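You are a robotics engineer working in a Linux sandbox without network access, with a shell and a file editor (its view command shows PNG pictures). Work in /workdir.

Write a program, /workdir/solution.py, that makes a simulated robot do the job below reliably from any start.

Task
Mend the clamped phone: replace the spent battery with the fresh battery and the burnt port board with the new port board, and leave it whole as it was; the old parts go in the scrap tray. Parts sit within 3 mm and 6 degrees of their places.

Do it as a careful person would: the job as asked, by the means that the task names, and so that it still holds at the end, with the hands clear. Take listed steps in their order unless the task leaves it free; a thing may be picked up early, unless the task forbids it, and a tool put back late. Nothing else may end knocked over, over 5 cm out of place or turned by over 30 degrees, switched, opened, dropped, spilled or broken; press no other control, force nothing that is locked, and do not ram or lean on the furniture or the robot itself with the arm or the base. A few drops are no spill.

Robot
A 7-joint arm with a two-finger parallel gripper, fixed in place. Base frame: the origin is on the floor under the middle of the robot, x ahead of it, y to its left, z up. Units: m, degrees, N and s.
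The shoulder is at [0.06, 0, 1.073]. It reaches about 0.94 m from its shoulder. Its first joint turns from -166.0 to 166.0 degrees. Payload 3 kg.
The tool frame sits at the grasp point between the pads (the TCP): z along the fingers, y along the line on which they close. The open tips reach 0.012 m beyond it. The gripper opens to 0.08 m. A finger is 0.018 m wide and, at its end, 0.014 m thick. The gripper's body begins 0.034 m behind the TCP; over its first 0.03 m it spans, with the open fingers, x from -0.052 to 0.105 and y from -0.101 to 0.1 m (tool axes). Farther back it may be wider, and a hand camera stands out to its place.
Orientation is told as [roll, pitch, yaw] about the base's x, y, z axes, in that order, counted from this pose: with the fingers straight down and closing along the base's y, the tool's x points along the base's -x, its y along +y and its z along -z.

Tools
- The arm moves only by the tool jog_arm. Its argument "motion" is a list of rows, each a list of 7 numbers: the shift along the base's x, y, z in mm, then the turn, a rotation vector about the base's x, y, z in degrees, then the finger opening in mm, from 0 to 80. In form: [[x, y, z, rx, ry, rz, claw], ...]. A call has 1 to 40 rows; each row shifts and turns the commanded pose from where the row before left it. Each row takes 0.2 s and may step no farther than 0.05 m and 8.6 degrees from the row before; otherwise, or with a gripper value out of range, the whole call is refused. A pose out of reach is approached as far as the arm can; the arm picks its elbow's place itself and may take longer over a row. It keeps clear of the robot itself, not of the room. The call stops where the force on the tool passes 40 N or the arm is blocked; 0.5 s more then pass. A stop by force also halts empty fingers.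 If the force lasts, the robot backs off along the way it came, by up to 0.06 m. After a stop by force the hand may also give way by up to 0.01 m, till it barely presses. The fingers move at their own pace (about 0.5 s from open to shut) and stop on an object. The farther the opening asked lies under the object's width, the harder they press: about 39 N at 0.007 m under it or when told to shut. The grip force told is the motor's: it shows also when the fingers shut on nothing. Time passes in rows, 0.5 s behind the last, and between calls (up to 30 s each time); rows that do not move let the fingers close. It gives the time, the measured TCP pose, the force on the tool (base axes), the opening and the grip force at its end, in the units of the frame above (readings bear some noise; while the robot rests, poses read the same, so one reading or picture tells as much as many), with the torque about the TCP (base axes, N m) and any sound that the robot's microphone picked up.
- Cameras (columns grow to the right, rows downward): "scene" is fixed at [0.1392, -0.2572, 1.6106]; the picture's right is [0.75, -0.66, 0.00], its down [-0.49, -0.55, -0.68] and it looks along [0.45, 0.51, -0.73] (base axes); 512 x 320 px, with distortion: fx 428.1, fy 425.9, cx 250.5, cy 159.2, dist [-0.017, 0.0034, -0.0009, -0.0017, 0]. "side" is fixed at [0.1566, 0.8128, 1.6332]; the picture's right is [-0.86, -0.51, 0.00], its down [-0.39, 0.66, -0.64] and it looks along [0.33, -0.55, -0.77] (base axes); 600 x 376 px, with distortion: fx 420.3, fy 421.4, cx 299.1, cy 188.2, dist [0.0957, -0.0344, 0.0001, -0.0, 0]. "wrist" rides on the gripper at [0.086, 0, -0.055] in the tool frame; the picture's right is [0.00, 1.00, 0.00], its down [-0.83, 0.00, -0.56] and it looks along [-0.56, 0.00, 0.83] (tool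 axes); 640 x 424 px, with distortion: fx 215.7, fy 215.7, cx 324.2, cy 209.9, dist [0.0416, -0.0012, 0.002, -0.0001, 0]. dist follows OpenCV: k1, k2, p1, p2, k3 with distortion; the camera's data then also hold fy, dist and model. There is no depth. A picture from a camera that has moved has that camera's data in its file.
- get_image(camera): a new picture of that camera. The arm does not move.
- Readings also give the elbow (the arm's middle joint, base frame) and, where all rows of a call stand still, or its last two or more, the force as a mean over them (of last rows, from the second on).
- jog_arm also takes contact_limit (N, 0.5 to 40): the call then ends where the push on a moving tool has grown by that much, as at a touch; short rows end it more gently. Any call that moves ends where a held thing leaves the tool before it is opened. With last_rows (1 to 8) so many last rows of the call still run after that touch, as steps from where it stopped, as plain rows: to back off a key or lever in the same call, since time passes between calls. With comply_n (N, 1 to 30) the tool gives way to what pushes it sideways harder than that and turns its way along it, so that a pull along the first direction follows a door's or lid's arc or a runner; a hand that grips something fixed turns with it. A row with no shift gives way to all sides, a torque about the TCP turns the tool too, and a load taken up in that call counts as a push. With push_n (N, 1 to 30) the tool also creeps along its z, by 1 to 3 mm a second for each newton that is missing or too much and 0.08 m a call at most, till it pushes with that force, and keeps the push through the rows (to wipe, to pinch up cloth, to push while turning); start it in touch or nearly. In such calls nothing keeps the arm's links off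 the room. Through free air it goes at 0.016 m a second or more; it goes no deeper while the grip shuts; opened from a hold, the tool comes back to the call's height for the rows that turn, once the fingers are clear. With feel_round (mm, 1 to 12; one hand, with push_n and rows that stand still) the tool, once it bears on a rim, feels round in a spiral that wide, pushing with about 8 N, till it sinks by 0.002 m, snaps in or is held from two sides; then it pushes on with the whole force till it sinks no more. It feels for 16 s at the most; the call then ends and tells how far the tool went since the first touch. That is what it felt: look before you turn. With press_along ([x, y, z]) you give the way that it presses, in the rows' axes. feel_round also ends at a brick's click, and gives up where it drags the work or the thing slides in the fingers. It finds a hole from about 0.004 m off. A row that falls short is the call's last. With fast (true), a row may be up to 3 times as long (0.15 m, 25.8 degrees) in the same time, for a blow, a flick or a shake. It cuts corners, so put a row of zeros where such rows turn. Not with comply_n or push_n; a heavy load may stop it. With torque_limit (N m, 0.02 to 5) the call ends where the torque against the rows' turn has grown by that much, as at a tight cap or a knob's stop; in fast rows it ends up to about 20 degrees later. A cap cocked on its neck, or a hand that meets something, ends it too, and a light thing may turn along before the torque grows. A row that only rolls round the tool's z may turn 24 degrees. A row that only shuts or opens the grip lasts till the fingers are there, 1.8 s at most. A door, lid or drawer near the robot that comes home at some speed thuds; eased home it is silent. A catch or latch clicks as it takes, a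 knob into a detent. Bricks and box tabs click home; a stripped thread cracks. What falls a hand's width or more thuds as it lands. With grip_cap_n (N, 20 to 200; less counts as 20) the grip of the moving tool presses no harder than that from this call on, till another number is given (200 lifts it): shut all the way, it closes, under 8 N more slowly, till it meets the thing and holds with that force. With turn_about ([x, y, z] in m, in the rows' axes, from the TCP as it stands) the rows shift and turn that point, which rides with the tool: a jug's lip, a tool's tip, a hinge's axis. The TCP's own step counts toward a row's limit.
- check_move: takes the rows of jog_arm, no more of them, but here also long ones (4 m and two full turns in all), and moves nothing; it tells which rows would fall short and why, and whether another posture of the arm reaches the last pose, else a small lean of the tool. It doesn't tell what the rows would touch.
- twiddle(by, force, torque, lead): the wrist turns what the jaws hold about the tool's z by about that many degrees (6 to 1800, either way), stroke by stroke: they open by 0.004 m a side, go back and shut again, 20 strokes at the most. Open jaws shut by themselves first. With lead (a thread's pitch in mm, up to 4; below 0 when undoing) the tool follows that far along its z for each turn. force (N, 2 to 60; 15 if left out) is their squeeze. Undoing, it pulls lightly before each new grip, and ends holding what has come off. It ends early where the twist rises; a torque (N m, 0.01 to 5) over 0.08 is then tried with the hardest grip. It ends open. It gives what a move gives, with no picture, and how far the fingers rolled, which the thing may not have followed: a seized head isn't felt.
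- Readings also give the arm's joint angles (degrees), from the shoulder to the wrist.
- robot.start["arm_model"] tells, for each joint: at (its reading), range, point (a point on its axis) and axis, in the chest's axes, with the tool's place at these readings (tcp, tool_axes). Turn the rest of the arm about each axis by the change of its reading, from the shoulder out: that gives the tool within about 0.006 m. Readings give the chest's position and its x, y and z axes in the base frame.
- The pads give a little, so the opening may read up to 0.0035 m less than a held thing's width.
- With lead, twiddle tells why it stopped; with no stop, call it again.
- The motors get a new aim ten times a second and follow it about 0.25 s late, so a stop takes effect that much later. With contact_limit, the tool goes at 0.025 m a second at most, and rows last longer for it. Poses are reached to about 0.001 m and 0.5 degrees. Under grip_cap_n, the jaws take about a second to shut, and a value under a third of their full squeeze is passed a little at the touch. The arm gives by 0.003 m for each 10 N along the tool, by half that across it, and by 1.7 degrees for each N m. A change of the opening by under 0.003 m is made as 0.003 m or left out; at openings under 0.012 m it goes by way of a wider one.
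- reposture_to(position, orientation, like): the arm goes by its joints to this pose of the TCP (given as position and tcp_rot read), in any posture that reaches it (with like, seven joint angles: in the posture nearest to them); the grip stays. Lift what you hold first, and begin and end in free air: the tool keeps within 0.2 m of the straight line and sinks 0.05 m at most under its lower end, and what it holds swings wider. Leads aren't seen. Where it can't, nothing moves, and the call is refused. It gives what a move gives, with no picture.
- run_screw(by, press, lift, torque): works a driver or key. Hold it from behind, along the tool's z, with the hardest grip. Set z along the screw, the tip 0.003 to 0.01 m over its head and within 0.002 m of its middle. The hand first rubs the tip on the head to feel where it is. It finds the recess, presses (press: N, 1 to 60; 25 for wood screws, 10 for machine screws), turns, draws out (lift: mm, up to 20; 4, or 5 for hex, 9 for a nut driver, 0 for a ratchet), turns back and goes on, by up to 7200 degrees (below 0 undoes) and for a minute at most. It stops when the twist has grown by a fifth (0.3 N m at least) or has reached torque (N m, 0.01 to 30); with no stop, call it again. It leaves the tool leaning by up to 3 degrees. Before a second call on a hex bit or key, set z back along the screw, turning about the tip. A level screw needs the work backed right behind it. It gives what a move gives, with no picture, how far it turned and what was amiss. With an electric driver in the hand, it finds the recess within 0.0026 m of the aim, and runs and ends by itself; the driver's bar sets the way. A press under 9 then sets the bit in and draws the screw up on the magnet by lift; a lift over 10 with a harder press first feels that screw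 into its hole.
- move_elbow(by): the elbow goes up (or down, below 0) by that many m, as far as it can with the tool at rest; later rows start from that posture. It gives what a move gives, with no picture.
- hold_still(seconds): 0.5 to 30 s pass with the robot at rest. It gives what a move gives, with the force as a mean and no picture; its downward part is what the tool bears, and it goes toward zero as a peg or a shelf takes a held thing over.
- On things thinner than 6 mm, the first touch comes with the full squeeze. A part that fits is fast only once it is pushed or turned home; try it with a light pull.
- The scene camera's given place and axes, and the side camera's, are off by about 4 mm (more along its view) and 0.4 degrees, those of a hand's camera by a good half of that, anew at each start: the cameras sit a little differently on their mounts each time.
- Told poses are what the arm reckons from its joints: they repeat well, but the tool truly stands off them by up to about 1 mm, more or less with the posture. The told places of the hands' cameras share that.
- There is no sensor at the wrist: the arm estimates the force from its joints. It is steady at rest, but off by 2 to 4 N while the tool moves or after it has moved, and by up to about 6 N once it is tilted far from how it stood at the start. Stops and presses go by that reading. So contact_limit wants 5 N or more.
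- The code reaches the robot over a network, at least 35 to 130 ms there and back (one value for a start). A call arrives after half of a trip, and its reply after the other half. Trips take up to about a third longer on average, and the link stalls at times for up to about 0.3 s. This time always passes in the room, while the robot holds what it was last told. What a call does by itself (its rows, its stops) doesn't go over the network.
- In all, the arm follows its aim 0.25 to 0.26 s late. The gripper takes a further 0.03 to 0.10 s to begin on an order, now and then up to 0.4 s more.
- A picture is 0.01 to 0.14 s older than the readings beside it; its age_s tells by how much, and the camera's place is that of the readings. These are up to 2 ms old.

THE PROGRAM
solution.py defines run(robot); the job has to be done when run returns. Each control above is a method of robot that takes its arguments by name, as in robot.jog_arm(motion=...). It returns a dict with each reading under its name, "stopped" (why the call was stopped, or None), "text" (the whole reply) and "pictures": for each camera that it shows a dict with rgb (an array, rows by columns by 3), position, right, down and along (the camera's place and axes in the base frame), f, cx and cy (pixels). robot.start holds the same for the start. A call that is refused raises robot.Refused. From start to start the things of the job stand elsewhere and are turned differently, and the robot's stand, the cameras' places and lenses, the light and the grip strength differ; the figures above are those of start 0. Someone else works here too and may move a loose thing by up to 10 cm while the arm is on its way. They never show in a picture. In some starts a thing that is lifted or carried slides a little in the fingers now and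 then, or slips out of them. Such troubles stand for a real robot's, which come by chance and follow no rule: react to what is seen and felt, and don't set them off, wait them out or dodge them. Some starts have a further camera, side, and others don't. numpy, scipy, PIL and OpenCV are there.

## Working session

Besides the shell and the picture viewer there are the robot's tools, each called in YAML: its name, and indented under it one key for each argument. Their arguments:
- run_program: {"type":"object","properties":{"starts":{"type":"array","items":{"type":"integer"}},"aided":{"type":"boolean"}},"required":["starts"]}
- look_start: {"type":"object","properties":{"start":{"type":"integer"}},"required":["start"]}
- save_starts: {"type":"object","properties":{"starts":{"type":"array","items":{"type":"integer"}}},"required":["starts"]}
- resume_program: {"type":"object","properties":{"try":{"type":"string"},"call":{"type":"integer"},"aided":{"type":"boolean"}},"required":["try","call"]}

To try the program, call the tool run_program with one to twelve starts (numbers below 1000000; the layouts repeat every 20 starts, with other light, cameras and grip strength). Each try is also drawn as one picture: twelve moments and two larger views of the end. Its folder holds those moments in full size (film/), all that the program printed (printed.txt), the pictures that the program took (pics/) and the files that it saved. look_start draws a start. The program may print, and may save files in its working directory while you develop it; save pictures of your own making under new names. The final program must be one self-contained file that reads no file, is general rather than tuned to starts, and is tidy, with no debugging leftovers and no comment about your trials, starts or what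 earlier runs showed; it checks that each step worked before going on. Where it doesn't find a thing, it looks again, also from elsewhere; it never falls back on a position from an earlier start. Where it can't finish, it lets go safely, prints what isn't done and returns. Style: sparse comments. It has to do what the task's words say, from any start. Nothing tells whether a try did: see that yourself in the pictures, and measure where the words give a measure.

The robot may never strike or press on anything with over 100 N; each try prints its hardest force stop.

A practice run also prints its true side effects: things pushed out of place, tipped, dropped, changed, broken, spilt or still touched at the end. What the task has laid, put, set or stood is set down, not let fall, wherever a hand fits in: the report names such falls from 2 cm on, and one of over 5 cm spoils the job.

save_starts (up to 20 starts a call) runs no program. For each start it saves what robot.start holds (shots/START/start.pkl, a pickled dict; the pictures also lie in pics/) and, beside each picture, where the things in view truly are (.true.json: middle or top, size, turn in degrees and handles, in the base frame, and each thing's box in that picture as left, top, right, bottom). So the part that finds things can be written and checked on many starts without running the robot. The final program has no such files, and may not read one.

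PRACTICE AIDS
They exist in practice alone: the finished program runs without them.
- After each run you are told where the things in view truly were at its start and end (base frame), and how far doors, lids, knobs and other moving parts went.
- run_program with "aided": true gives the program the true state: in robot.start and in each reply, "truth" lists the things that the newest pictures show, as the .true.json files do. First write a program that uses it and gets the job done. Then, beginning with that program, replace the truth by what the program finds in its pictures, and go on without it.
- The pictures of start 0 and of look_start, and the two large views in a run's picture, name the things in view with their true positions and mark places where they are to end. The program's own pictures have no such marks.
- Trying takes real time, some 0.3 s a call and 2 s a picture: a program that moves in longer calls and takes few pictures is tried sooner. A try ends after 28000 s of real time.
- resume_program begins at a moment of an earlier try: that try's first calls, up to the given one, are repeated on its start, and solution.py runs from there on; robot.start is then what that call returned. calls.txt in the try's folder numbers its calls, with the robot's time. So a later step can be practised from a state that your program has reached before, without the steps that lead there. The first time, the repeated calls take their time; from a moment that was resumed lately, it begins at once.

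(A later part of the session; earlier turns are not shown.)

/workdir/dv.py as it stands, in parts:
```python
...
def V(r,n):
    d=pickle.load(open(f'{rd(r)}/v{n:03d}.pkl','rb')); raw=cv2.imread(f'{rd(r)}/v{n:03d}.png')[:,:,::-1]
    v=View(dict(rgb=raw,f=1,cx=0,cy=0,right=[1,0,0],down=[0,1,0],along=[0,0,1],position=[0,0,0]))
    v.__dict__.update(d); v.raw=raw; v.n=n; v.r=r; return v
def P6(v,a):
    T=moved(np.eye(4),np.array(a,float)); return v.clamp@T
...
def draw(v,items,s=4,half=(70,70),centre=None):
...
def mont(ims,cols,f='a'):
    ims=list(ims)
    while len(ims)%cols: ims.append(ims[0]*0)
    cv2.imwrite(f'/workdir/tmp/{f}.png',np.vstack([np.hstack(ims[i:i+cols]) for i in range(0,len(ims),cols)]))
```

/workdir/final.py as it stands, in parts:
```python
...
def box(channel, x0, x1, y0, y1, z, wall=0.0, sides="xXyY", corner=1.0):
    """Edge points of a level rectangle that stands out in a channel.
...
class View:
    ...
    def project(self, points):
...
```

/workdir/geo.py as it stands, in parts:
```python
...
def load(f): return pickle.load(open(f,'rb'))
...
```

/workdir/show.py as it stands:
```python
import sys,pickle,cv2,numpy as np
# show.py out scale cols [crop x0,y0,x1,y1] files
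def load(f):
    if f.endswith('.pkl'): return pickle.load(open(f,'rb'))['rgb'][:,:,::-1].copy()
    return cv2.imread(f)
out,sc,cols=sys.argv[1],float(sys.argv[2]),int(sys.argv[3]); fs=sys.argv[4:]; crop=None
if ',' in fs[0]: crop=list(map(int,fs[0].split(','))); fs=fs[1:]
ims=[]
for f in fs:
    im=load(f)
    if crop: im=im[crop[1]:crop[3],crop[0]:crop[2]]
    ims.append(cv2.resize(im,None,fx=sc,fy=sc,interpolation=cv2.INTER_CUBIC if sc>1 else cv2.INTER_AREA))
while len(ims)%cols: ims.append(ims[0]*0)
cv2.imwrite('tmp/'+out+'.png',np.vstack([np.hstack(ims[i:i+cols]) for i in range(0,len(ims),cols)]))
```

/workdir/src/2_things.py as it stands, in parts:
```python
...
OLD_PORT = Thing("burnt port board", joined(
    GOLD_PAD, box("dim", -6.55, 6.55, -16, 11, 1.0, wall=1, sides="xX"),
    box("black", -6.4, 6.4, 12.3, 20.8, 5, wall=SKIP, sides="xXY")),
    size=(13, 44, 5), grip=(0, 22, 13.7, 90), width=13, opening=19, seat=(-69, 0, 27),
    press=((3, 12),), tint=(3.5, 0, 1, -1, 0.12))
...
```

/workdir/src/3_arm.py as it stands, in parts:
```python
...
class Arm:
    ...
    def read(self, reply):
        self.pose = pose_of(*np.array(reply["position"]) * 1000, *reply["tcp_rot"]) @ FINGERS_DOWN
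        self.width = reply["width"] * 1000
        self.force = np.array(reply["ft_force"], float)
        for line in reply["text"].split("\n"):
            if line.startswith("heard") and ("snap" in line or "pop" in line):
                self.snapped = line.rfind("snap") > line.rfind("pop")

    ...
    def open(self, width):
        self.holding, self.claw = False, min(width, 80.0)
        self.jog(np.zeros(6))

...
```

```bash
cd /workdir && grep -v ' fit ' runs/021_start1/log.txt | cut -c1-170 | head -220
```

```text
23 CAL [745.79 148.2  742.06   0.     0.    -0.09] [ 2.37 -1.92 -0.96 -0.02  0.17 -0.08]
34   LOC new port board [-115.48  169.48   11.1    -0.      0.     19.16]
41   LOC fresh battery [-41.23 195.36  11.31   0.     0.    19.24]
48   LOC scrap tray [-20.2  352.12  -1.06  -0.    -0.    -0.04]
52   SPOT back cover [  -0. -295.    0.    0.    0.   -0.]
56   LOC back cover [-0.16  0.05 27.96  0.    0.01 -0.02]
65    shut [-3.79 -0.1  49.34  0.3  -0.   -0.11] 37.4
67       jog [-4.39 -0.01 58.14  0.2   0.1  -0.11] F [ 1.5  0.5 -1.5] w 38.1 heard: pop 
67    HAND back cover [ 0.1   0.04 35.96  0.16 -0.04  0.03] change [ 0.5   0.51 -0.84  0.26 -0.14  0.11]
67   PICKED back cover
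70    HAND back cover [  -0.25 -294.98   43.19   -0.17    0.2     0.06] change [ 0.07 -0.09  0.44 -0.23  0.04 -0.07]
75       jog [  -3.23 -294.7    21.54    0.4     0.1    -0.01] F [ 0.4  0.8 -0.2] w 38.1  stopped in row 7: the force on the tool changed by as much as was aske
82   LOC back cover [   0.59 -294.54   -0.41   -0.     -0.01    0.01]
82 OUT back cover
83   SPOT loudspeaker [ -56. -205.    0.    0.    0.   -0.]
86   LOC loudspeaker [-67.18   0.09  26.27   0.61  -6.21   0.31]
94    shut [-69.29  -0.3   41.84   0.62  -6.3    0.32] 54.9
96       jog [-69.29  -0.1   50.14   0.62  -6.3    0.32] F [ 0.5 -0.9 -0.6] w 54.9 heard: pop 
96    HAND loudspeaker [-67.88  -0.03  34.27   0.41  -0.64   0.31] change [-1.34  0.06 -0.26 -0.09  5.56  0.08]
96   PICKED loudspeaker
98    HAND loudspeaker [ -56.26 -204.9    43.53   -0.11    0.02   -0.05] change [ 0.22 -0.35  0.86 -0.02  0.27 -0.  ]
103       jog [ -56.57 -204.69   15.34   -0.     -5.9    -0.01] F [-0.3  0.6 -0.2] w 54.9  stopped in row 8: the force on the tool changed by as much as was aske
109   LOC loudspeaker [ -55.38 -204.8    -0.7     0.     -0.     -0.39]
109 OUT loudspeaker
110   SPOT shield [  44. -205.    0.    0.    0.   -0.]
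115   LOC shield [54.56  0.08 29.47 -0.   -0.   -0.04]
123    shut [55.31  0.29 43.14 -0.2  -0.    0.09] 54.9
125       jog [55.11  0.59 50.94 -0.2   0.2   0.09] F [ 0.7  1.4 -0.4] w 54.9 heard: pop 
125    HAND shield [54.43  0.3  36.93 -0.17 -0.29 -0.05] change [ 0.22  0.1  -0.46  0.13 -0.48 -0.22]
125   PICKED shield
127    HAND shield [  44.71 -204.08   43.16   -0.19   -0.36   -0.09] change [ 0.18 -0.7   0.23 -0.12 -0.08 -0.04]
132       jog [  45.93 -204.63   13.64   -0.2     0.4    -0.01] F [ 0.1 -1.7 -0.3] w 54.9  stopped in row 8: the force on the tool changed by as much as was aske
139   LOC shield [  44.23 -204.27    1.33   -0.      0.      0.02]
139 OUT shield
140   SPOT flex [  -0. -135.    0.    0.    0.   -0.]
143   LOC flex [-11.9  -12.01  29.05  -0.    -0.     0.02]
149       jog [ 41.73 -12.13  43.64   0.1    0.1    0.09] F [2.2 0.7 0.1] w 17.1  stopped in row 7: the force on the tool changed by as much as was aske
149 MISHAP the fingers don't get round the flex [ 41.73 -12.13  43.64   0.1    0.1    0.09]
154   LOC flex [-11.82 -12.    29.02   0.    -0.    -0.06]
156   SPOT flex [  -0. -135.    0.    0.    0.   -0.]
159   LOC flex [-11.8  -12.01  29.08  -0.    -0.    -0.04]
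166    shut [ 42.83 -12.03  43.34  -0.1   -0.1   -0.01] 12.9
168       jog [ 42.83 -11.93  50.24  -0.1   -0.1   -0.01] F [ 0.  -0.1  1. ] w 12.9 heard: pop 
168    HAND flex [-13.67 -11.86  37.05  -0.06  -0.47  -0.01] change [-1.67  0.06  1.08 -0.06 -0.37  0.  ]
168   PICKED flex
171    HAND flex [   0.38 -134.64   43.67   -0.17    1.64   -0.47] change [ 0.32 -0.48  1.13 -0.01  1.41 -0.16]
175       jog [  57.02 -134.01   14.24   -0.1    -1.1     0.19] F [ 1.6 -0.4  0.7] w 12.9  stopped in row 6: the force on the tool changed by as much as was aske
181   LOC flex [   1.82 -133.93    5.56   -0.44    4.81    0.09]
183   SPOT flex [ 86. -97.   0.   0.   0.  -0.]
185   LOC flex [   0.46 -133.94    7.84   -0.1     4.7     0.02]
190 MISHAP the flex has moved [  55.82 -133.61   21.24   -0.3     4.8     0.  ]
195   LOC flex [   1.76 -133.85    6.91   -0.82    5.88    0.01]
197   SPOT flex [ 84. -97.   0.   0.   0.  -0.]
200   LOC flex [   2.53 -134.08   -0.22   -0.     -0.      0.22]
208    shut [  56.62 -134.01   12.84    0.2    -0.3     0.39] 12.9
210    HAND flex [  -0.86 -133.77   10.61    0.38    0.69   -0.59] change [-0.17 -0.63  0.31 -0.02  0.88 -0.68]
210   PICKED flex
212    HAND flex [  62.24 -105.5    43.06   -0.02   -0.27   -0.16] change [ 0.27  0.53 -0.14 -0.   -0.56  0.03]
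228   LOC flex [  58.63 -100.09    7.78   -0.      0.      2.37]
230   SPOT flex [  -0. -139.    0.    0.    0.   -0.]
233   LOC flex [  60.15 -100.38    8.72    0.63    4.67    2.34]
252    shut [ 98.37 -99.15  23.44   0.9    4.12   2.65] 0.0
252 MISHAP the flex isn't well between the fingers [ 98.37 -99.15  23.44   0.9    4.12   2.65]
257   LOC flex [  57.35 -100.51    8.48   -0.      0.      2.37]
259   SPOT flex [  -0. -139.    0.    0.    0.   -0.]
262   LOC flex [  60.51 -100.52    8.69    0.05    5.41    2.35]
281    shut [ 99.37 -99.65  21.94   0.33   3.81   1.97] 0.0
281 MISHAP the flex isn't well between the fingers [ 99.37 -99.65  21.94   0.33   3.81   1.97]
286   LOC flex [  63.13 -100.43   -0.1     0.      0.      2.36]
286 OUT flex
289   LOC spent battery [-11.14  -0.02  26.87   0.    -0.    -0.03]
296    shut [-10.58  -0.31  40.74  -0.1   -0.1   -0.01] 54.9
298       jog [-10.89  -0.12  49.34  -0.1   -0.1   -0.01] F [1.8 0.5 0.6] w 0.0 heard: pop stopped in row 6: the held thing left the tool; the commanded pose is 
298 MISHAP the part slipped out of the fingers [-10.89  -0.12  49.34  -0.1   -0.1   -0.01]
303   LOC spent battery [-11.42  -0.11  28.14  -0.    -0.    -0.02]
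307   LOC scrap tray [-21.8  350.03   0.84   0.    -0.     0.17]
311   LOC spent battery [-11.41  -0.19  28.19   0.    -0.    -0.03]
318    shut [-11.18  -0.32  41.84  -0.    -0.2   -0.11] 54.9
320    HAND spent battery [-11.46   0.09  37.3    0.11   0.05   0.04] change [ 0.18 -0.17  0.42  0.    0.06  0.05]
320   PICKED spent battery
325    HAND spent battery [-28.84 314.89  44.42   0.67   0.62   0.7 ] change [-0.91  0.34  1.02  0.67  0.57  0.55]
346   LOC spent battery [-43.93 341.84   3.96  -0.     0.    -0.39]
348   LOC scrap tray [-19.37 352.53  -0.86  -0.    -0.     0.01]
348 OUT spent battery
353   LOC burnt port board [-69.1    0.06  26.28  -0.     0.     0.09]
360    shut [-69.22  22.    40.64  -0.08   0.08  90.19] 12.3
362       jog [-69.02  21.7   48.24  -0.08   0.08  90.09] F [ 0.7 -1.  -0.5] w 12.3 heard: pop 
362    HAND burnt port board [-68.98   1.06  33.48   3.45   0.4    0.14] change [ 0.22  1.11 -0.71  3.45  0.39  0.06]
362   PICKED burnt port board
366 MISHAP the burnt port board doesn't show between the fingers [-15.21 276.58  55.64  -0.14   3.11  12.58]
370       jog [-16.61 275.68  33.04  -0.01   2.82  12.68] F [-0.4  1.2  3.8] w 12.3  stopped in row 14: the force on the tool changed by as much as was ask
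380   LOC burnt port board [ 44.8  426.31  38.19   6.89   6.76 -89.58]
382   LOC scrap tray [-19.97 350.6   -0.66  -0.    -0.     0.05]
384   LOC burnt port board [ 45.43 426.62  37.53   5.74   7.83 -88.91]
397    shut [-20.47 318.97 113.04   2.2   -0.6   -0.1 ] 0.0
397 MISHAP the burnt port board isn't well between the fingers [-20.47 318.97 113.04   2.2   -0.6   -0.1 ]
401   LOC burnt port board [ 33.88 428.22  35.21   5.25   6.43 -88.76]
403   LOC scrap tray [-19.59 350.78  -0.81  -0.    -0.     0.05]
406   LOC burnt port board [ 37.72 427.95  35.31   5.07   7.19 -88.69]
419    shut [-19.89 329.97 100.34   4.2   -1.69   0.35] 0.0
419 MISHAP the burnt port board isn't well between the fingers [-19.89 329.97 100.34   4.2   -1.69   0.35]
422   LOC burnt port board [ 27.5  428.14  34.47   3.63   5.84 -88.79]
424   LOC scrap tray [-19.46 350.96  -0.88  -0.    -0.     0.05]
427   LOC burnt port board [ 16.05 427.6   34.9    4.     4.59 -89.6 ]
440    shut [-27.   337.76  90.44   4.5   -1.29   0.34] 0.0
440 MISHAP the burnt port board isn't well between the fingers [-27.   337.76  90.44   4.5   -1.29   0.34]
444   LOC burnt port board [  4.56 428.5   33.81   3.16   3.83 -89.56]
446   LOC scrap tray [-19.18 350.96  -1.06  -0.    -0.     0.07]
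448   LOC burnt port board [ -3.07 427.84  34.63   3.76   2.8  -90.36]
457    shut [-30.91 344.35  85.04   4.2   -1.71  -0.15] 0.0
457 MISHAP the burnt port board isn't well between the fingers [-30.91 344.35  85.04   4.2   -1.71  -0.15]
460   LOC burnt port board [-13.26 425.49  38.06   0.     0.   -89.92]
463   LOC scrap tray [-19.16 351.02  -0.98  -0.    -0.     0.08]
465   LOC burnt port board [ -6.88 425.37  38.21  -0.     0.   -89.86]
475    shut [-35.22 349.45  80.84   3.9   -2.01  -0.14] 0.0
475 MISHAP the burnt port board isn't well between the fingers [-35.22 349.45  80.84   3.9   -2.01  -0.14]
479   LOC burnt port board [-15.81 426.53  38.46   0.    -0.   -89.96]
481   LOC scrap tray [-19.27 351.11  -0.92   0.     0.     0.14]
```

```bash
cd /workdir && python - <<'E'
import json,glob,pickle,numpy as np
np.set_printoptions(suppress=True,precision=3,linewidth=200)
for s in range(20):
    th={}
    for f in glob.glob(f'shots/{s}/**/*.true.json',recursive=True):
        d=json.load(open(f))
        d=d if isinstance(d,list) else d.get('things',d)
        for t in d: th[t['name']]=t
    if s==0: print(list(th)); print(th.get('scrap tray'))
    out=[]
    for n,t in th.items():
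        if any(k in n for k in('tray','cover','fresh','new')):
            p=np.array(t.get('middle',t.get('top')))*1000
            out.append(f"{n[:9]} ({p[0]:.0f},{p[1]:.0f}) r{np.hypot(p[0]-60,p[1]):.0f}")
    print(s,'; '.join(sorted(out)))
st=pickle.load(open('shots/0/start.pkl','rb'))
print(st['arm_model'])
E
```

```text
['new port board', 'fresh battery', 'purple back cover', 'scrap']
NoneTraceback (most recent call last):
  File "<stdin>", line 13, in <module>
TypeError: unsupported operand type(s) for *: 'NoneType' and 'int'
```

```bash
cd /workdir && cat runs/021_start6/calls.txt | sed -n 150,200p | cut -c1-200; grep -n 'scrap tray\|burnt' runs/021_start6/log.txt | head -3;  sed -n 60,83p runs/021_start6/log.txt; sed -n 225,345p runs/021_start6/log.txt | cut -c1-120 | awk 'NR%1==0' | head -70
```

```text
150 161.5 s get_image
151 163.6 s jog_arm
152 163.6 s get_image
153 164.8 s jog_arm
154 166.6 s jog_arm
155 166.7 s get_image
156 167.5 s jog_arm
157 171.2 s jog_arm
158 171.2 s get_image
159 171.4 s get_image
160 172.4 s jog_arm
161 180.4 s jog_arm
162 181.5 s jog_arm
163 182.9 s jog_arm
164 183.9 s jog_arm
165 185.2 s jog_arm
166 185.3 s get_image
167 186.5 s jog_arm
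168 186.6 s get_image
169 187.9 s jog_arm
170 188.0 s get_image
171 189.1 s jog_arm
172 189.2 s get_image
173 190.2 s jog_arm
174 190.2 s get_image
175 191.1 s jog_arm
176 191.2 s get_image
177 194.6 s jog_arm
178 194.6 s get_image
179 195.7 s jog_arm
180 195.8 s get_image
181 197.1 s jog_arm
182 199.3 s jog_arm
183 199.4 s get_image
184 201.4 s jog_arm
185 201.5 s get_image
186 202.7 s jog_arm
187 204.5 s jog_arm
188 204.6 s get_image
189 205.4 s jog_arm
190 208.7 s jog_arm
191 208.8 s get_image
192 208.9 s get_image
193 209.7 s jog_arm
194 209.8 s get_image
195 211.1 s jog_arm
196 216.8 s jog_arm
197 217.8 s jog_arm
198 219.4 s jog_arm
199 220.5 s jog_arm
200 221.8 s jog_arm
82:44   LOC scrap tray [-32.69 338.13  13.27   0.    -0.     0.06]
255:191   LOC scrap tray [-39.11 357.77  11.8   -0.    -0.    -0.02]
264:196   LOC burnt port board [-69.09  -0.04  26.33  -0.     0.    -0.05]
36          fit 102 [14] [ -8.7  207.74  42.15  -5.63  -5.26 178.22] 0.33
36          fit 102 [14] [-14.21 223.2   37.28   6.62  -2.33 -93.01] 0.38
38          fit 102 [15] [ 67.72 213.58  11.57   0.95  -1.01  -3.34] 0.8
38          fit 102 [15] [ 63.64 214.83  16.85  -1.05   1.77  -5.85] 0.79
38          fit 102 [15] [ 64.77 224.88  15.6   -0.28   2.42  -3.8 ] 0.46
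39          fit 102 [15, 16] [ 67.95 213.72  11.05   1.22  -1.06  -3.2 ] 0.82
39          fit 102 [15, 16] [ 66.87 213.79  12.21   0.    -0.    -3.49] 0.8
39   LOC fresh battery [ 66.87 213.79  12.21   0.    -0.    -3.49]
40          fit 56 [17] [-23.8  324.89   2.69  -0.97   0.25  -1.63] 0.44
40          fit 56 [17] [-24.57 309.6    3.08   0.72  -0.     0.2 ] 0.36
40          fit 56 [17] [ 35.8  248.94  -0.61  -1.     0.97  -5.17] 0.29
40          fit 56 [17] [-35.62 328.52  14.54   1.78   1.21   1.88] 0.96
40          fit 56 [17] [-17.7  326.19  17.77   0.17  -2.43  -3.36] 0.52
40          fit 56 [17] [-39.35 330.03  15.9   -0.77  -0.82  -0.95] 0.96
40          fit 56 [17] [-54.12 325.7   30.07   0.06  -0.15  -0.16] 0.45
40          fit 56 [17] [-26.9  311.73  28.39  -0.08  -0.06   0.12] 0.48
40          fit 56 [17] [-52.21 309.57  28.86   0.92   0.46   0.85] 0.92
43          fit 56 [18] [-32.76 351.43  14.7    1.46   1.38   1.16] 0.46
43          fit 56 [18] [-32.26 336.15  13.99   1.46   1.27   1.23] 0.62
43          fit 56 [18] [-19.47 349.97  14.83   1.81   1.18  -0.09] 0.31
44          fit 56 [18, 19] [-31.94 336.55  13.71   1.51   1.4    1.38] 0.54
44          fit 56 [18, 19] [-32.69 338.13  13.27   0.    -0.     0.06] 0.58
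44   LOC scrap tray [-32.69 338.13  13.27   0.    -0.     0.06]
48   SPOT back cover [   0. -295.    0.    0.    0.    0.]
171          fit 102 [61] [-38.68 326.25  42.72   0.18  -0.24   0.26] 0.77
171          fit 102 [61] [-38.8  330.35  42.6   -0.19   0.09   0.01] 0.46
171          fit 102 [61] [-38.2  321.81  42.17  -0.76  -0.29  -0.5 ] 0.52
171    HAND spent battery [-38.68 326.25  42.72   0.18  -0.24   0.26] change [ 0.07  0.28 -0.41  0.2  -0.16  0.24]
171          fit 56 [62] [-33.52 336.31  13.26   0.    -0.     0.17] 0.39
171          fit 56 [62] [-33.56 354.94  13.26   0.     0.    -7.95] 0.1
171          fit 56 [62] [-33.23 336.41  13.17  -0.     0.01   0.24] 0.39
185          fit 102 [63] [-60.31 340.31  16.49  -0.55   2.31  -0.03] 0.46
185          fit 102 [63] [-57.98 344.    12.82   1.9    0.8   18.96] 0.19
185          fit 102 [63] [-59.97 351.3   15.85  -0.48   1.69  -0.04] 0.37
186          fit 102 [64] [-49.15 340.07   3.92   1.03   1.76   0.05] 0.69
186          fit 102 [64] [ -49.53  340.28    5.85   -2.93    0.97 -179.63] 0.52
186          fit 102 [64] [ 29.13 340.23   3.87  -0.12   0.37  -0.4 ] 0.45
186          fit 102 [64] [-60.71 342.29  18.48   0.52  -0.24   0.28] 0.43
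186          fit 102 [64] [-59.32 324.98  18.84 -10.49   0.17 -92.46] 0.35
186          fit 102 [64] [ -59.58  339.17   16.07    3.02    0.47 -179.83] 0.43
186          fit 102 [64] [-63.22 342.99  23.79   2.07   3.04   0.94] 0.45
186          fit 102 [64] [-16.91 249.56  29.92   2.41  -0.93 -90.49] 0.32
186          fit 102 [64] [-60.93 325.5   21.38  -1.94  -2.94 -90.16] 0.33
188          fit 102 [65] [-49.51 340.08   4.45   1.06   1.36   0.21] 0.75
188          fit 102 [65] [-48.58 349.75   3.28   1.47   1.19   0.58] 0.42
188          fit 102 [65] [-53.4  342.45   5.65  -0.15   3.24  17.14] 0.32
189          fit 102 [65, 66] [-48.4  339.66   2.15   1.02  -0.23   0.5 ] 0.64
189          fit 102 [65, 66] [-48.52 339.71   2.27   0.    -0.     0.2 ] 0.61
189   LOC spent battery [-48.52 339.71   2.27   0.    -0.     0.2 ]
190          fit 56 [67] [-40.22 358.25  12.19  -0.14  -0.26  -0.03] 0.67
190          fit 56 [67] [-27.01 358.07  12.08   0.2   -0.28   0.01] 0.35
190          fit 56 [67] [-40.84 342.92  12.84  -0.06  -0.09   0.06] 0.6
191          fit 56 [67, 68] [-39.91 357.58  11.42   0.21  -0.88   0.27] 0.67
191          fit 56 [67, 68] [-39.11 357.77  11.8   -0.    -0.    -0.02] 0.68
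191   LOC scrap tray [-39.11 357.77  11.8   -0.    -0.    -0.02]
191 OUT spent battery
195          fit 122 [69] [ 0.09 -0.33 -0.06  0.02 -0.01 -0.03] 0.97
195          fit 52 [69] [-69.2   -0.03  26.09   0.94   0.9    0.34] 0.92
195          fit 52 [69] [-69.19  -6.9   24.33  -1.88   1.59   0.44] 0.68
195          fit 52 [69] [-69.23   7.19  24.61   0.4    0.28   0.15] 0.71
196          fit 122 [70] [ 0.12 -0.27  0.07  0.03  0.    0.04] 0.77
196          fit 52 [69, 70] [-69.1   -0.07  26.41  -0.17   0.29  -0.03] 0.91
196          fit 52 [69, 70] [-69.09  -0.04  26.33  -0.     0.    -0.05] 0.92
196   LOC burnt port board [-69.09  -0.04  26.33  -0.     0.    -0.05]
199          fit 122 [71] [-0.12 -0.16  0.46  0.   -0.   -0.01] 0.57
199          fit 52 [71] [-69.21  -0.    26.33   0.02   0.01  -0.03] 0.63
201          fit 122 [72] [-0.02 -0.34  0.6   0.   -0.01  0.04] 0.64
201          fit 52 [72] [-69.18   0.07  26.34   0.     0.     0.04] 0.72
203    shut [-69.21  21.72  41.    -0.24  -0.24  89.82] 12.2
204       jog [-68.91  21.42  49.5    0.     0.    89.82] F [ 2.7  0.3 -1.4] w 12.2 heard: pop 
204          fit 122 [73] [-0.02 -0.08  0.43  0.    0.   -0.01] 0.56
204          fit 52 [73] [-68.89   0.66  34.09   0.66   0.2    0.16] 0.67
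204          fit 52 [73] [-68.88   0.95  33.81   0.94   0.15   0.25] 0.67
204          fit 52 [73] [-68.88  -6.41  33.46  -3.19   0.46   0.04] 0.53
204    HAND burnt port board [-68.88   0.95  33.81   0.94   0.15   0.25] change [-0.08  1.19 -1.03  0.94 -0.05  0.11]
204   PICKED burnt port board
209          fit 52 [74] [-50.3  309.73  43.77  -0.53   0.44 -86.19] 0.79
209          fit 52 [74] [-50.3  309.73  43.8   -0.31   0.87 -86.28] 0.81
209          fit 52 [74] [-56.81 309.38  43.63  -0.9   -0.43 -86.8 ] 0.47
209    HAND burnt port board [-50.3  309.73  43.8   -0.31   0.87 -86.28] change [-0.07  0.08  0.57 -0.78  0.42 -0.13]
209          fit 56 [75] [-27.11 335.97  11.79  -0.    -0.     0.27] 0.52
209          fit 56 [75] [ 30.02 274.9   11.79   0.     0.    -8.2 ] 0.1
209          fit 56 [75] [-27.11 355.12  11.81  -0.    -0.    -0.02] 0.33
210          fit 52 [76] [-47.75 307.61  44.01  -0.56   1.28 -87.37] 0.79
210          fit 52 [76] [-47.69 307.61  43.98  -0.28   1.66 -87.52] 0.79
210          fit 52 [76] [-54.98 307.31  44.09  -1.57   1.31 -87.21] 0.48
210    HAND burnt port board [-47.69 307.61  43.98  -0.28   1.66 -87.52] change [ 0.02  0.17 -0.04 -0.67  0.44 -0.25]
222          fit 52 [77] [-49.64 303.12  15.17  -0.13   0.18 -89.62] 0.45
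222          fit 52 [77] [-60.58 303.22  13.89  -0.55  -0.81 -90.32] 0.39
222          fit 52 [77] [-40.49 303.3   13.57   0.64   0.66 -89.75] 0.37
223          fit 52 [78] [-13.06 218.64  13.45  -0.29  -5.04  -2.65] 0.67
223          fit 52 [78] [-67.82 422.21   2.24  -0.25   2.23  91.27] 0.42
223          fit 52 [78] [-11.67 219.28   4.     0.66   0.49 -26.5 ] 0.42
223          fit 52 [78] [-23.79 226.04  26.99   0.12  -6.31  -2.31] 0.96
```

```bash
cd /workdir && cat shots/0/pics/*side.true.json 2>/dev/null | head -c 1500 || ls -R shots/0; python - <<'E'
import json,glob,pickle,numpy as np
np.set_printoptions(suppress=True,precision=3,linewidth=200)
for s in range(20):
    th={}
    for f in glob.glob(f'shots/{s}/**/*.true.json',recursive=True):
        d=json.load(open(f))
        d=d if isinstance(d,list) else d.get('things',d)
        for t in d: th[t['name']]=t
    out=[]
    for n,t in th.items():
        p=[v for k,v in t.items() if isinstance(v,list) and len(v)==3 and k!='size'][0]
        p=np.array(p)*1000
        out.append(f"{n[:9]} ({p[0]:.0f},{p[1]:.0f}) r{np.hypot(p[0]-60,p[1]):.0f}")
    print(s,'; '.join(sorted(out)))
st=pickle.load(open('shots/0/start.pkl','rb'))
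print(st['arm_model'])
E
python show.py out 0.75 2 runs/021_start6/v017.png runs/021_start6/v018.png runs/021_start6/v019.png runs/021_start6/v062.png runs/021_start6/v077.png runs/021_start6/v078.png
```

```text
{"time_s": 0.0, "things": [{"name": "new port board", "centre": [0.474, 0.408, 0.757], "size": [0.044, 0.013, 0.006], "yaw": -93.0, "tilt": 0, "foot_top_z": [0.754, 0.759], "box": [264, 254, 279, 270]}, {"name": "fresh battery", "centre": [0.558, 0.404, 0.757], "size": [0.056, 0.094, 0.005], "yaw": -93.0, "tilt": 0, "foot_top_z": [0.754, 0.759], "box": [224, 229, 266, 262]}, {"name": "purple back cover", "centre": [0.595, 0.2, 0.784], "size": [0.075, 0.162, 0.028], "yaw": -90.0, "tilt": 0, "foot_top_z": [0.77, 0.798], "box": [244, 160, 307, 201]}, {"name": "scrap", "top": [0.575, 0.552, 0.746], "size": [0.144, 0.134], "yaw": 0.0}]}0 fresh bat (558,404) r641; new port  (474,408) r581; purple ba (595,200) r571; scrap (575,552) r755
1 fresh bat (708,346) r735; new port  (629,319) r652; purple ba (745,150) r701; scrap (725,502) r833
2 fresh bat (756,336) r773; new port  (679,368) r720; purple ba (745,150) r701; scrap (725,502) r833
3 fresh bat (672,435) r751; new port  (594,405) r670; purple ba (645,250) r636; scrap (625,602) r826; small mod (540,-385) r615
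4 fresh bat (719,267) r711; new port  (636,271) r637; purple ba (695,100) r643; scrap (675,452) r763; spares bo (693,269) r688
5 fresh bat (679,428) r753; new port  (595,425) r683; purple ba (645,200) r618; scrap (625,552) r790
6 fresh bat (817,363) r840; new port  (734,368) r768; purple ba (745,150) r701; scrap (725,502) r833
7 fresh bat (621,413) r697; new port  (538,410) r630; purple ba (645,200) r618; scrap (625,552) r790
8 fresh bat (704,309) r714; new port  (623,327) r651; purple ba (645,100) r593; scrap (625,452) r724
9 fresh bat (627,278) r631; new port  (544,282) r560; purple ba (645,100) r593; scrap (625,452) r724; spares bo (601,279) r609
10 fresh bat (620,267) r620; new port  (540,245) r539; purple ba (645,50) r587; scrap (625,402) r693
11 fresh bat (607,282) r615; new port  (527,303) r557; purple ba (645,100) r593; scrap (625,452) r724; spares bo (582,288) r596
12 fresh bat (654,360) r695; new port  (572,376) r635; purple ba (695,150) r652; scrap (675,502) r794; spares bo (628,365) r675
13 fresh bat (641,433) r725; new port  (559,450) r672; purple ba (595,250) r591; scrap (575,602) r792
14 fresh bat (579,431) r675; new port  (498,451) r629; purple ba (595,250) r591; scrap (575,602) r792; spares bo (553,437) r659
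15 fresh bat (178,665) r675; new port  (155,584) r592; purple ba (279,492) r539; scrap (16,726) r727
16 fresh bat (711,362) r745; new port  (632,390) r692; purple ba (695,200) r666; scrap (675,552) r826; spares bo (686,371) r728
17 fresh bat (714,389) r761; new port  (638,423) r716; purple ba (645,200) r618; scrap (625,552) r790; scrap tra (625,552) r790
18 fresh bat (659,266) r655; new port  (577,285) r590; purple ba (645,100) r593; scrap (625,452) r724
19 fresh bat (770,259) r756; new port  (686,254) r676; purple ba (695,50) r637; scrap (675,402) r735
{'at': [72.41, -27.62, 0.74, 158.14, 0.45, 49.56, 72.72], 'range': [[-164.0, 164.0], [-99.0, 99.0], [-164.0, 164.0], [6.0, 174.0], [-164.0, 164.0], [-33.0, 179.0], [-209.0, 119.0]], 'point': [[0.06, 0.0, 0.0], [0.06, 0.0, 0.0], [0.0157, -0.1396, 0.28], [0.0368, -0.0696, 0.3182], [0.1385, 0.2605, 0.1314], [0.1385, 0.2605, 0.1314], [0.1645, 0.3444, 0.0243]], 'axis': [[0.0, 0.0, 1.0], [-0.9532, 0.3022, 0.0], [-0.1401, -0.4419, 0.8861], [-0.9566, 0.2913, -0.006], [0.2252, 0.726, -0.6498], [-0.9551, 0.2961, -0.0001], [-0.0004, -0.0014, -1.0]], 'slides': [False, False, False, False, False, False, False], 'tcp': [0.1645, 0.3443, -0.0757], 'tool_axes': [[-1.0, -0.0009, 0.0004], [-0.0009, 1.0, -0.0014], [-0.0004, -0.0014, -1.0]]}
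```

View /workdir/tmp/out.png

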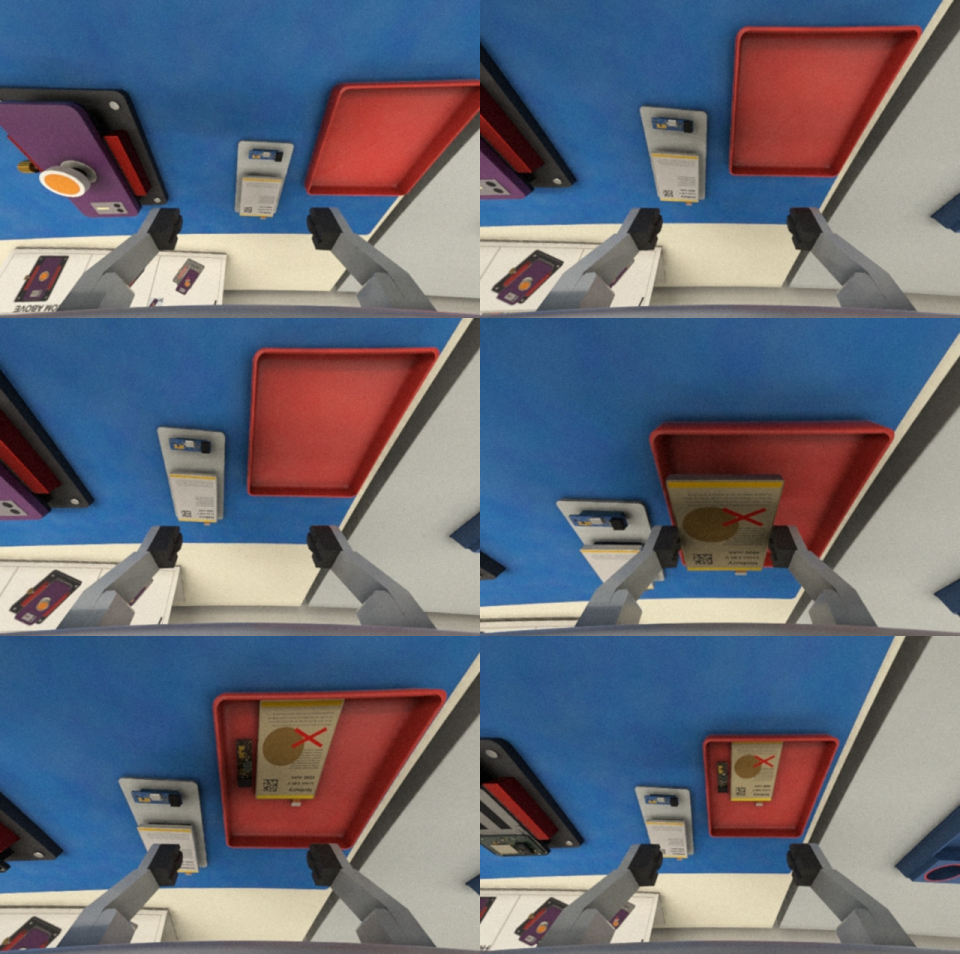

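```bash
cd /workdir && sed -i 's#^def rd(r): .*#def rd(r):\n    r=str(r); n,_,s=r.partition(":"); return glob.glob(f"/workdir/runs/{int(n):03d}_start{s or chr(42)}")[0]#' dv.py && python - <<'E'
exec(open('dv.py').read())
for s in range(20):
    st=pickle.load(open(f'shots/{s}/start.pkl','rb'))
    print(s,st['arm_model']['point'][0],st.get('chest position'),st['position'],st['tcp_rot'], list(st['pictures'])) if s%3==0 else 0
print([k for k in st])
ims=[]
for r,n,p in (('21:6',69,[-69.1,0,26.3,0,0,0]),('21:6',70,[-69.1,0,26.3,0,0,0]),('21:6',74,[-50.3,309.7,43.8,0,0,-86.3]),('21:6',77,[-45,308,4,0,0,-90])):
    v=V(r,n); ims.append(draw(v,[],5,(45,35),v.project(P6(v,p)[:3,3])))
import re
L=open('runs/021_start6/log.txt').read().split('\n')
print('\n'.join(L[336:345]))
for n in (86,87):
    v=V('21:6',n); ims.append(draw(v,[(OLD_PORT.model,P6(v,[-1.35,-14.15,29.47,0,0,-90.18]))],5,(45,35)))
mont(ims,2)
E
grep -v ' fit ' runs/021_start15/log.txt | grep -B1 'MISHAP\|flex' | cut -c1-130 | head -50
```

```text
0 [0.06, 0.0, 0.0] [-0.0002, 0.0002, 1.073] [0.1645, 0.3442, 0.9971] [-0.1, 0.0, 0.1] ['scene', 'wrist', 'side']
3 [0.06, 0.0, 0.0] [0.0001, -0.0001, 1.0731] [0.41, -0.0957, 1.0387] [0.0, 0.0, 0.0] ['scene', 'wrist', 'side']
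6 [0.06, 0.0, 0.0] [0.0, -0.0001, 1.073] [0.4045, 0.0157, 1.0197] [0.0, 0.0, 0.0] ['scene', 'wrist', 'side']
9 [0.06, 0.0, 0.0] [0.0, 0.0, 1.073] [0.4408, 0.0788, 1.0268] [0.0, 0.0, 0.0] ['scene', 'wrist', 'side']
12 [0.06, 0.0, 0.0] [0.0002, -0.0002, 1.0729] [0.4077, 0.102, 1.033] [0.1, 0.1, 0.0] ['scene', 'wrist', 'side']
15 [0.06, 0.0, 0.0] [-0.0, -0.0001, 1.073] [0.3797, 0.3045, 1.0572] [0.0, 0.0, 0.1] ['scene', 'wrist', 'side']
18 [0.06, 0.0, 0.0] [0.0, 0.0, 1.0729] [0.4001, -0.0107, 1.0318] [0.0, 0.0, 0.0] ['scene', 'wrist', 'side']
['stopped', 'text', 'time_s', 'position', 'tcp_rot', 'ft_force', 'torque', 'width', 'gripper_force', 'joint angles', 'elbow', 'chest position', 'chest axes', 'pictures', 'arm_model']
245          fit 52 [85] [-28.74 -13.83  28.68  -1.8    1.24  89.49] 0.8
247          fit 122 [86] [-0.25 -0.32 -0.4   0.   -0.01 -0.04] 0.93
247          fit 52 [86] [ -1.5  -14.16  29.95  -1.18   0.41 -90.06] 0.83
247          fit 52 [86] [-26.86 -14.13  29.81  -0.75   0.9  -90.12] 0.69
247          fit 52 [86] [ 12.01 -14.15  30.12  -0.53   0.04 -90.11] 0.54
248          fit 122 [87] [-0.15  0.16  0.09 -0.   -0.02  0.01] 0.96
248          fit 52 [86, 87] [ -1.16 -14.16  29.51  -1.41   1.   -90.12] 0.74
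248          fit 52 [86, 87] [ -1.35 -14.15  29.47  -0.     0.   -90.18] 0.74
248   LOC burnt port board [ -1.35 -14.15  29.47  -0.     0.   -90.18]
141 OUT shield
142   SPOT flex [   0. -135.    0.    0.    0.    0.]
145   LOC flex [-11.69 -12.08  29.    -0.     0.    -0.04]
151       jog [ 42.69 -12.59  43.48   0.1    0.1   -0.02] F [-2.  -0.4  0.6] w 17.4  stopped in row 7: the force on the tool chang
151 MISHAP the fingers don't get round the flex [ 42.69 -12.59  43.48   0.1    0.1   -0.02]
156   LOC flex [-11.68 -12.06  29.02  -0.     0.    -0.01]
158   SPOT flex [   0. -135.    0.    0.    0.    0.]
161   LOC flex [-11.73 -12.08  29.04  -0.     0.    -0.02]
166       jog [ 42.62 -12.52  43.58   0.1   -0.    -0.02] F [-0.8  0.1  0.5] w 16.6  stopped in row 7: the force on the tool chang
166 MISHAP the fingers don't get round the flex [ 42.62 -12.52  43.58   0.1   -0.    -0.02]
171   LOC flex [-11.62 -12.07  29.    -0.    -0.    -0.04]
173   SPOT flex [   0. -135.    0.    0.    0.    0.]
176   LOC flex [-11.65 -12.07  28.94   0.     0.    -0.02]
182       jog [ 42.69 -12.03  43.58  -0.1    0.1    0.08] F [-2.2  0.   1. ] w 16.6  stopped in row 7: the force on the tool chang
182 MISHAP the fingers don't get round the flex [ 42.69 -12.03  43.58  -0.1    0.1    0.08]
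187   LOC flex [-11.68 -12.09  29.    -0.     0.    -0.03]
188   SPOT flex [   0. -135.    0.    0.    0.    0.]
191   LOC flex [-11.71 -12.08  29.06   0.     0.    -0.03]
--
198    shut [ 42.48 -12.1   43.38   0.    -0.1    0.08] 12.9
200    HAND flex [-12.03 -12.2   38.12  -0.09   0.41  -0.23] change [-0.44 -0.3   0.65  0.01  0.41 -0.62]
200   PICKED flex
202    HAND flex [  -0.86 -134.76   44.62    0.2     0.81   -0.2 ] change [-1.27 -0.24  1.59 -0.01  0.49 -0.17]
206       jog [  55.66 -134.22   14.08    0.01   -1.2     0.68] F [-1.3 -1.   1.7] w 12.9  stopped in row 5: the force on the tool
212   LOC flex [   1.59 -135.09    2.16    0.56    2.87    0.41]
212 OUT flex
--
360 IN fresh battery
363   LOC flex [   1.89 -135.16   -0.31    0.      0.      0.35]
372    shut [  55.59 -134.72   12.58    0.      0.      0.38] 12.9
374    HAND flex [  -0.36 -135.01   10.64    0.1     0.57   -0.04] change [ 0.02  0.12  0.36  0.    0.56 -0.51]
374   PICKED flex
376    HAND flex [ -9.93 -12.4   41.34   0.11  -0.59   0.37] change [ 1.61 -0.15 -2.11  0.   -0.67  0.11]
377    HAND flex [-10.92 -12.26  35.73  -0.21   0.12   0.3 ] change [ 0.65 -0.22 -0.39 -0.01  0.32 -0.07]
378    HAND flex [-11.94 -11.7   32.72  -0.21   0.09   0.34] change [ 0.32  0.06 -0.11  0.   -0.03  0.04]
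--
384    PUSH False peak 5.0 sank 2.4
390   LOC flex [-11.48 -12.32  30.31  -0.     0.    -0.15]
390   OFF flex [0.54 1.31]
--
400    PUSH True peak 7.5 sank 3.3
404   LOC flex [-11.79 -12.07  29.16   0.     0.    -0.3 ]
404   OFF flex [0.37 0.16]
404 IN flex
408   LOC shield [  44.27 -205.02    0.19   -0.      0.      0.62]
412 MISHAP the shield has moved [  44.4  -205.     20.48    0.3     0.2     0.38]
```

View /workdir/tmp/a.png

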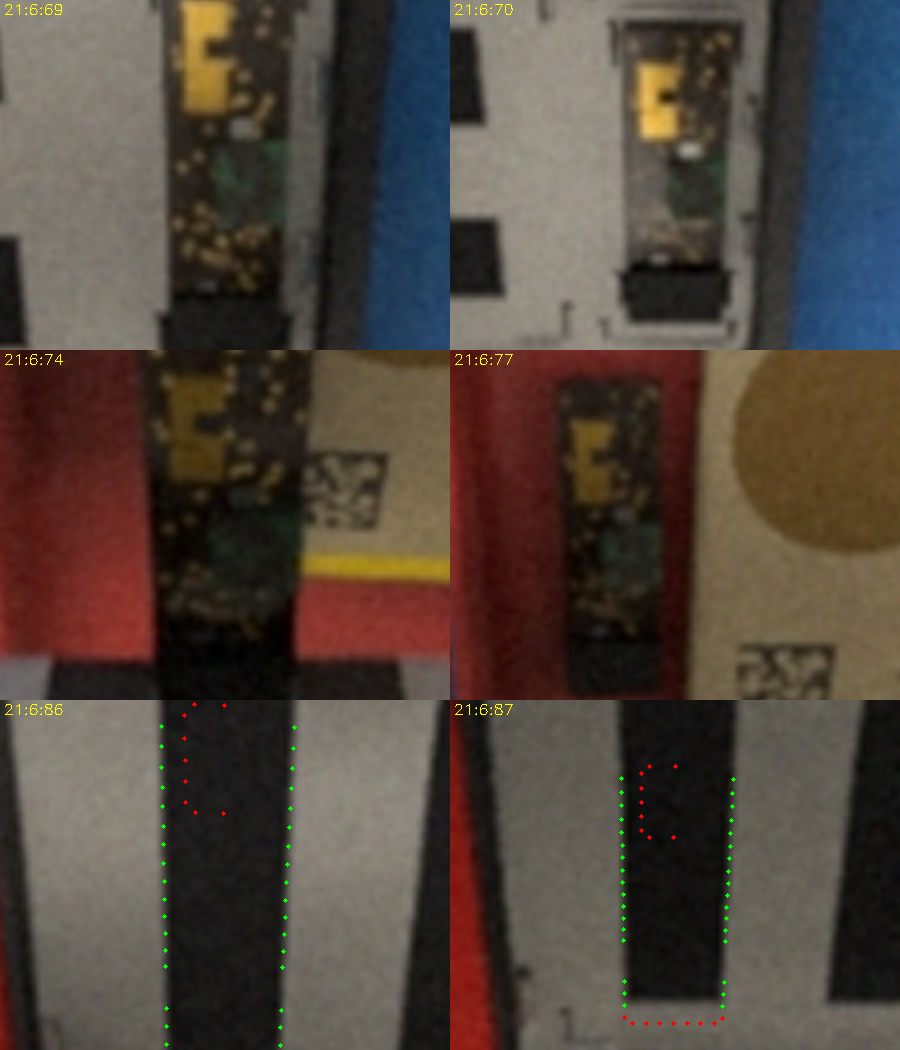

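```bash
cd /workdir && cat mf2.py | head -60; grep -n 'fit 56 \[[0-9]*, [0-9]*\]' runs/021_start1/log.txt runs/021_start15/log.txt | head -12; python - <<'E'
exec(open('dv.py').read())
ims=[]
m=box("red", -75, 75, -70, 70, 20, wall=20, corner=14)
for r,n,p in (('21:6',17,[-20,352,0,0,0,0]),('21:6',18,[-20,352,0,0,0,0]),('21:6',62,[-20,352,0,0,0,0]),('21:15',18,[-20,352,0,0,0,0])):
    v=V(r,n); ims.append(draw(v,[(m,P6(v,p))],1.6,(170,130)))
mont(ims,2)
E
```

```text
from dv import *
def anchor(v,C=None):
    C=v.clamp if C is None else C
    Q,q,_=fit(CLAMP_EDGES,[v],C,[.7,.7,.7,.05,.05,.3],(3,2,2)); v.pose=C@inverse(Q)@v.pose; return q
def build(sh): return np.concatenate([f(c,*p,**k) for f,c,p,k in sh])
def refine(sh,sets,its=4,pr=0.5,refit=None):
    # sets: list of [views, pose, spread or None]
    sh=[(f,c,list(p),k) for f,c,p,k in sh]
    for it in range(its):
        for S in sets:
            if S[2] is not None: S[1]=fit(build(sh),S[0],S[1],S[2],(3,2,2))[0]
        for s in sh:
            f,c,p,k=s; m=f(c,*p,**k); obs=[]
            for views,P,_ in sets:
              for v in views:
                at,px,n,w=v.match(m,P,3 if it<2 else 2)
                idx=[int(np.argmin(np.abs(m['at']-a)[:,:2].sum(1))) for a in at]
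                if len(idx): obs.append((v,idx,px,n,w,P,at))
            p0=np.array(p,float)
            J=np.array([(f(c,*(p0+e),**k)['at']-m['at']) if len(f(c,*(p0+e),**k))==len(m) else -(f(c,*(p0-e),**k)['at']-m['at']) for e in np.eye(len(p0))*1e-4])/1e-4
            def res(q):
                A=np.tensordot(q-p0,J,1)
                return np.concatenate([w*np.sum((v.project(apply(P,at+A[i]))-px)*n,1) for v,i,px,n,w,P,at in obs]+[(q-p0)*pr])
            r=least_squares(res,p0,loss='cauchy',f_scale=0.4); s[2][:]=list(r.x)
            if it==its-1: print('  ',f.__name__,c,r.x,k,'n',int(sum(o[4].sum() for o in obs)),'/',sum(len(o[4]) for o in obs),'mad',round(np.median(np.abs(r.fun[r.fun!=0])),2))
    return sh
if __name__=='__main__':
    import mfit
    P,M=pickle.load(open('tmp/pm.pkl','rb'))
    def old(f,w=80):
        o=mfit.lv(f,M,w); v=V(18,75); v.__dict__.update(o.__dict__); v.clamp=P; v.cache={}; v.raw=o.rgb.clip(0,255).astype('u1'); return v
    a=[V(18,n) for n in (75,76,77,78)]; b=[old(f'runs/011_start0/u{i}.pkl') for i in (1,2,3)]
    print([anchor(v) for v in a+b])
    PO=[(box,'dim',[-6.5,6.5,-16,11,1],dict(wall=1,sides='xX')),(box,'warm',[-0.7,4.2,-17,-7,1.3],dict(sides='XyY')),(box,'black',[-6.5,6.5,12,22,4.5],dict(wall=SKIP,sides='xXY'))]
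    refine(PO,[[a,a[0].clamp@pose_of(-69,0,27),None],[b,P@pose_of(-69,0,27),None]],6)
    c=[old('runs/015_start0/b2.pkl',55),old('runs/015_start0/b3.pkl',55),old('runs/015_start0/n3.pkl',12),old('runs/015_start0/f2.pkl',0)][:3]; print([anchor(v) for v in c])
    d=[V(18,n) for n in (86,87,88,89)]; e=[old(f'runs/002_start0/v{i}.pkl') for i in (4,6)]+[old('runs/015_start0/n0.pkl',19)]
    PN=[(box,'blue',[-6.5,6.5,-22,12,1],dict(wall=1,sides='xXy')),(box,'warm',[-0.7,4.2,-17,-7,1.3],dict(sides='XyY')),(box,'black',[-6.5,6.5,12,22,4.5],dict(wall=3.5)),(box,'warm',[-6.5,0.5,-4.2,4.2,4],dict(wall=3,sides='XyY')),(box,'black',[-4,-1.5,-19,-16.7,1.3],{})]
    sets=[[c,P@pose_of(-69,0,27),[.2,.2,.1,.01,.01,1]],[d,P6(d[0],[-118.8,208.3,11.6,0,0,-3]),[1,1,1,.01,.01,1]],[e,pose_of(474,408,753.7,rz=-3),[1,1,1,.01,.01,1]]]
    PN=refine(PN,sets,10)
    for S in sets:
        print(rel(S[0][0],S[1]))
        for v in S[0]: q=fit(build(PN),[v],S[1],(3,3,3,5,5,5)); print('   ',difference(S[1],q[0]),q[1])
    mont([draw(v,[(build(PN),S[1])],4,(40,50)) for S in sets for v in S[0]],5)
runs/021_start1/log.txt:92:48          fit 56 [20, 21] [-20.4  352.1   -0.88  -0.23  -0.03  -0.09] 1.0
runs/021_start1/log.txt:93:48          fit 56 [20, 21] [-20.2  352.12  -1.06  -0.    -0.    -0.04] 1.0
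runs/021_start1/log.txt:337:307          fit 56 [99, 100] [-20.66 349.87   0.07   0.91   0.55   0.97] 1.0
runs/021_start1/log.txt:338:307          fit 56 [99, 100] [-21.8  350.03   0.84   0.    -0.     0.17] 1.0
runs/021_start1/log.txt:374:348          fit 56 [110, 111] [-19.45 352.56  -0.85  -0.07  -0.03  -0.  ] 1.0
runs/021_start1/log.txt:375:348          fit 56 [110, 111] [-19.37 352.53  -0.86  -0.    -0.     0.01] 1.0
runs/021_start1/log.txt:425:382          fit 56 [122, 123] [-20.19 350.59  -0.56  -0.14  -0.1    0.02] 1.0
runs/021_start1/log.txt:426:382          fit 56 [122, 123] [-19.97 350.6   -0.66  -0.    -0.     0.05] 1.0
runs/021_start1/log.txt:447:403          fit 56 [130, 131] [-19.79 350.78  -0.68  -0.16  -0.09   0.03] 1.0
runs/021_start1/log.txt:448:403          fit 56 [130, 131] [-19.59 350.78  -0.81  -0.    -0.     0.05] 1.0
runs/021_start1/log.txt:469:424          fit 56 [138, 139] [-19.62 350.98  -0.83  -0.1   -0.07   0.03] 1.0
runs/021_start1/log.txt:470:424          fit 56 [138, 139] [-19.46 350.96  -0.88  -0.    -0.     0.05] 1.0
```

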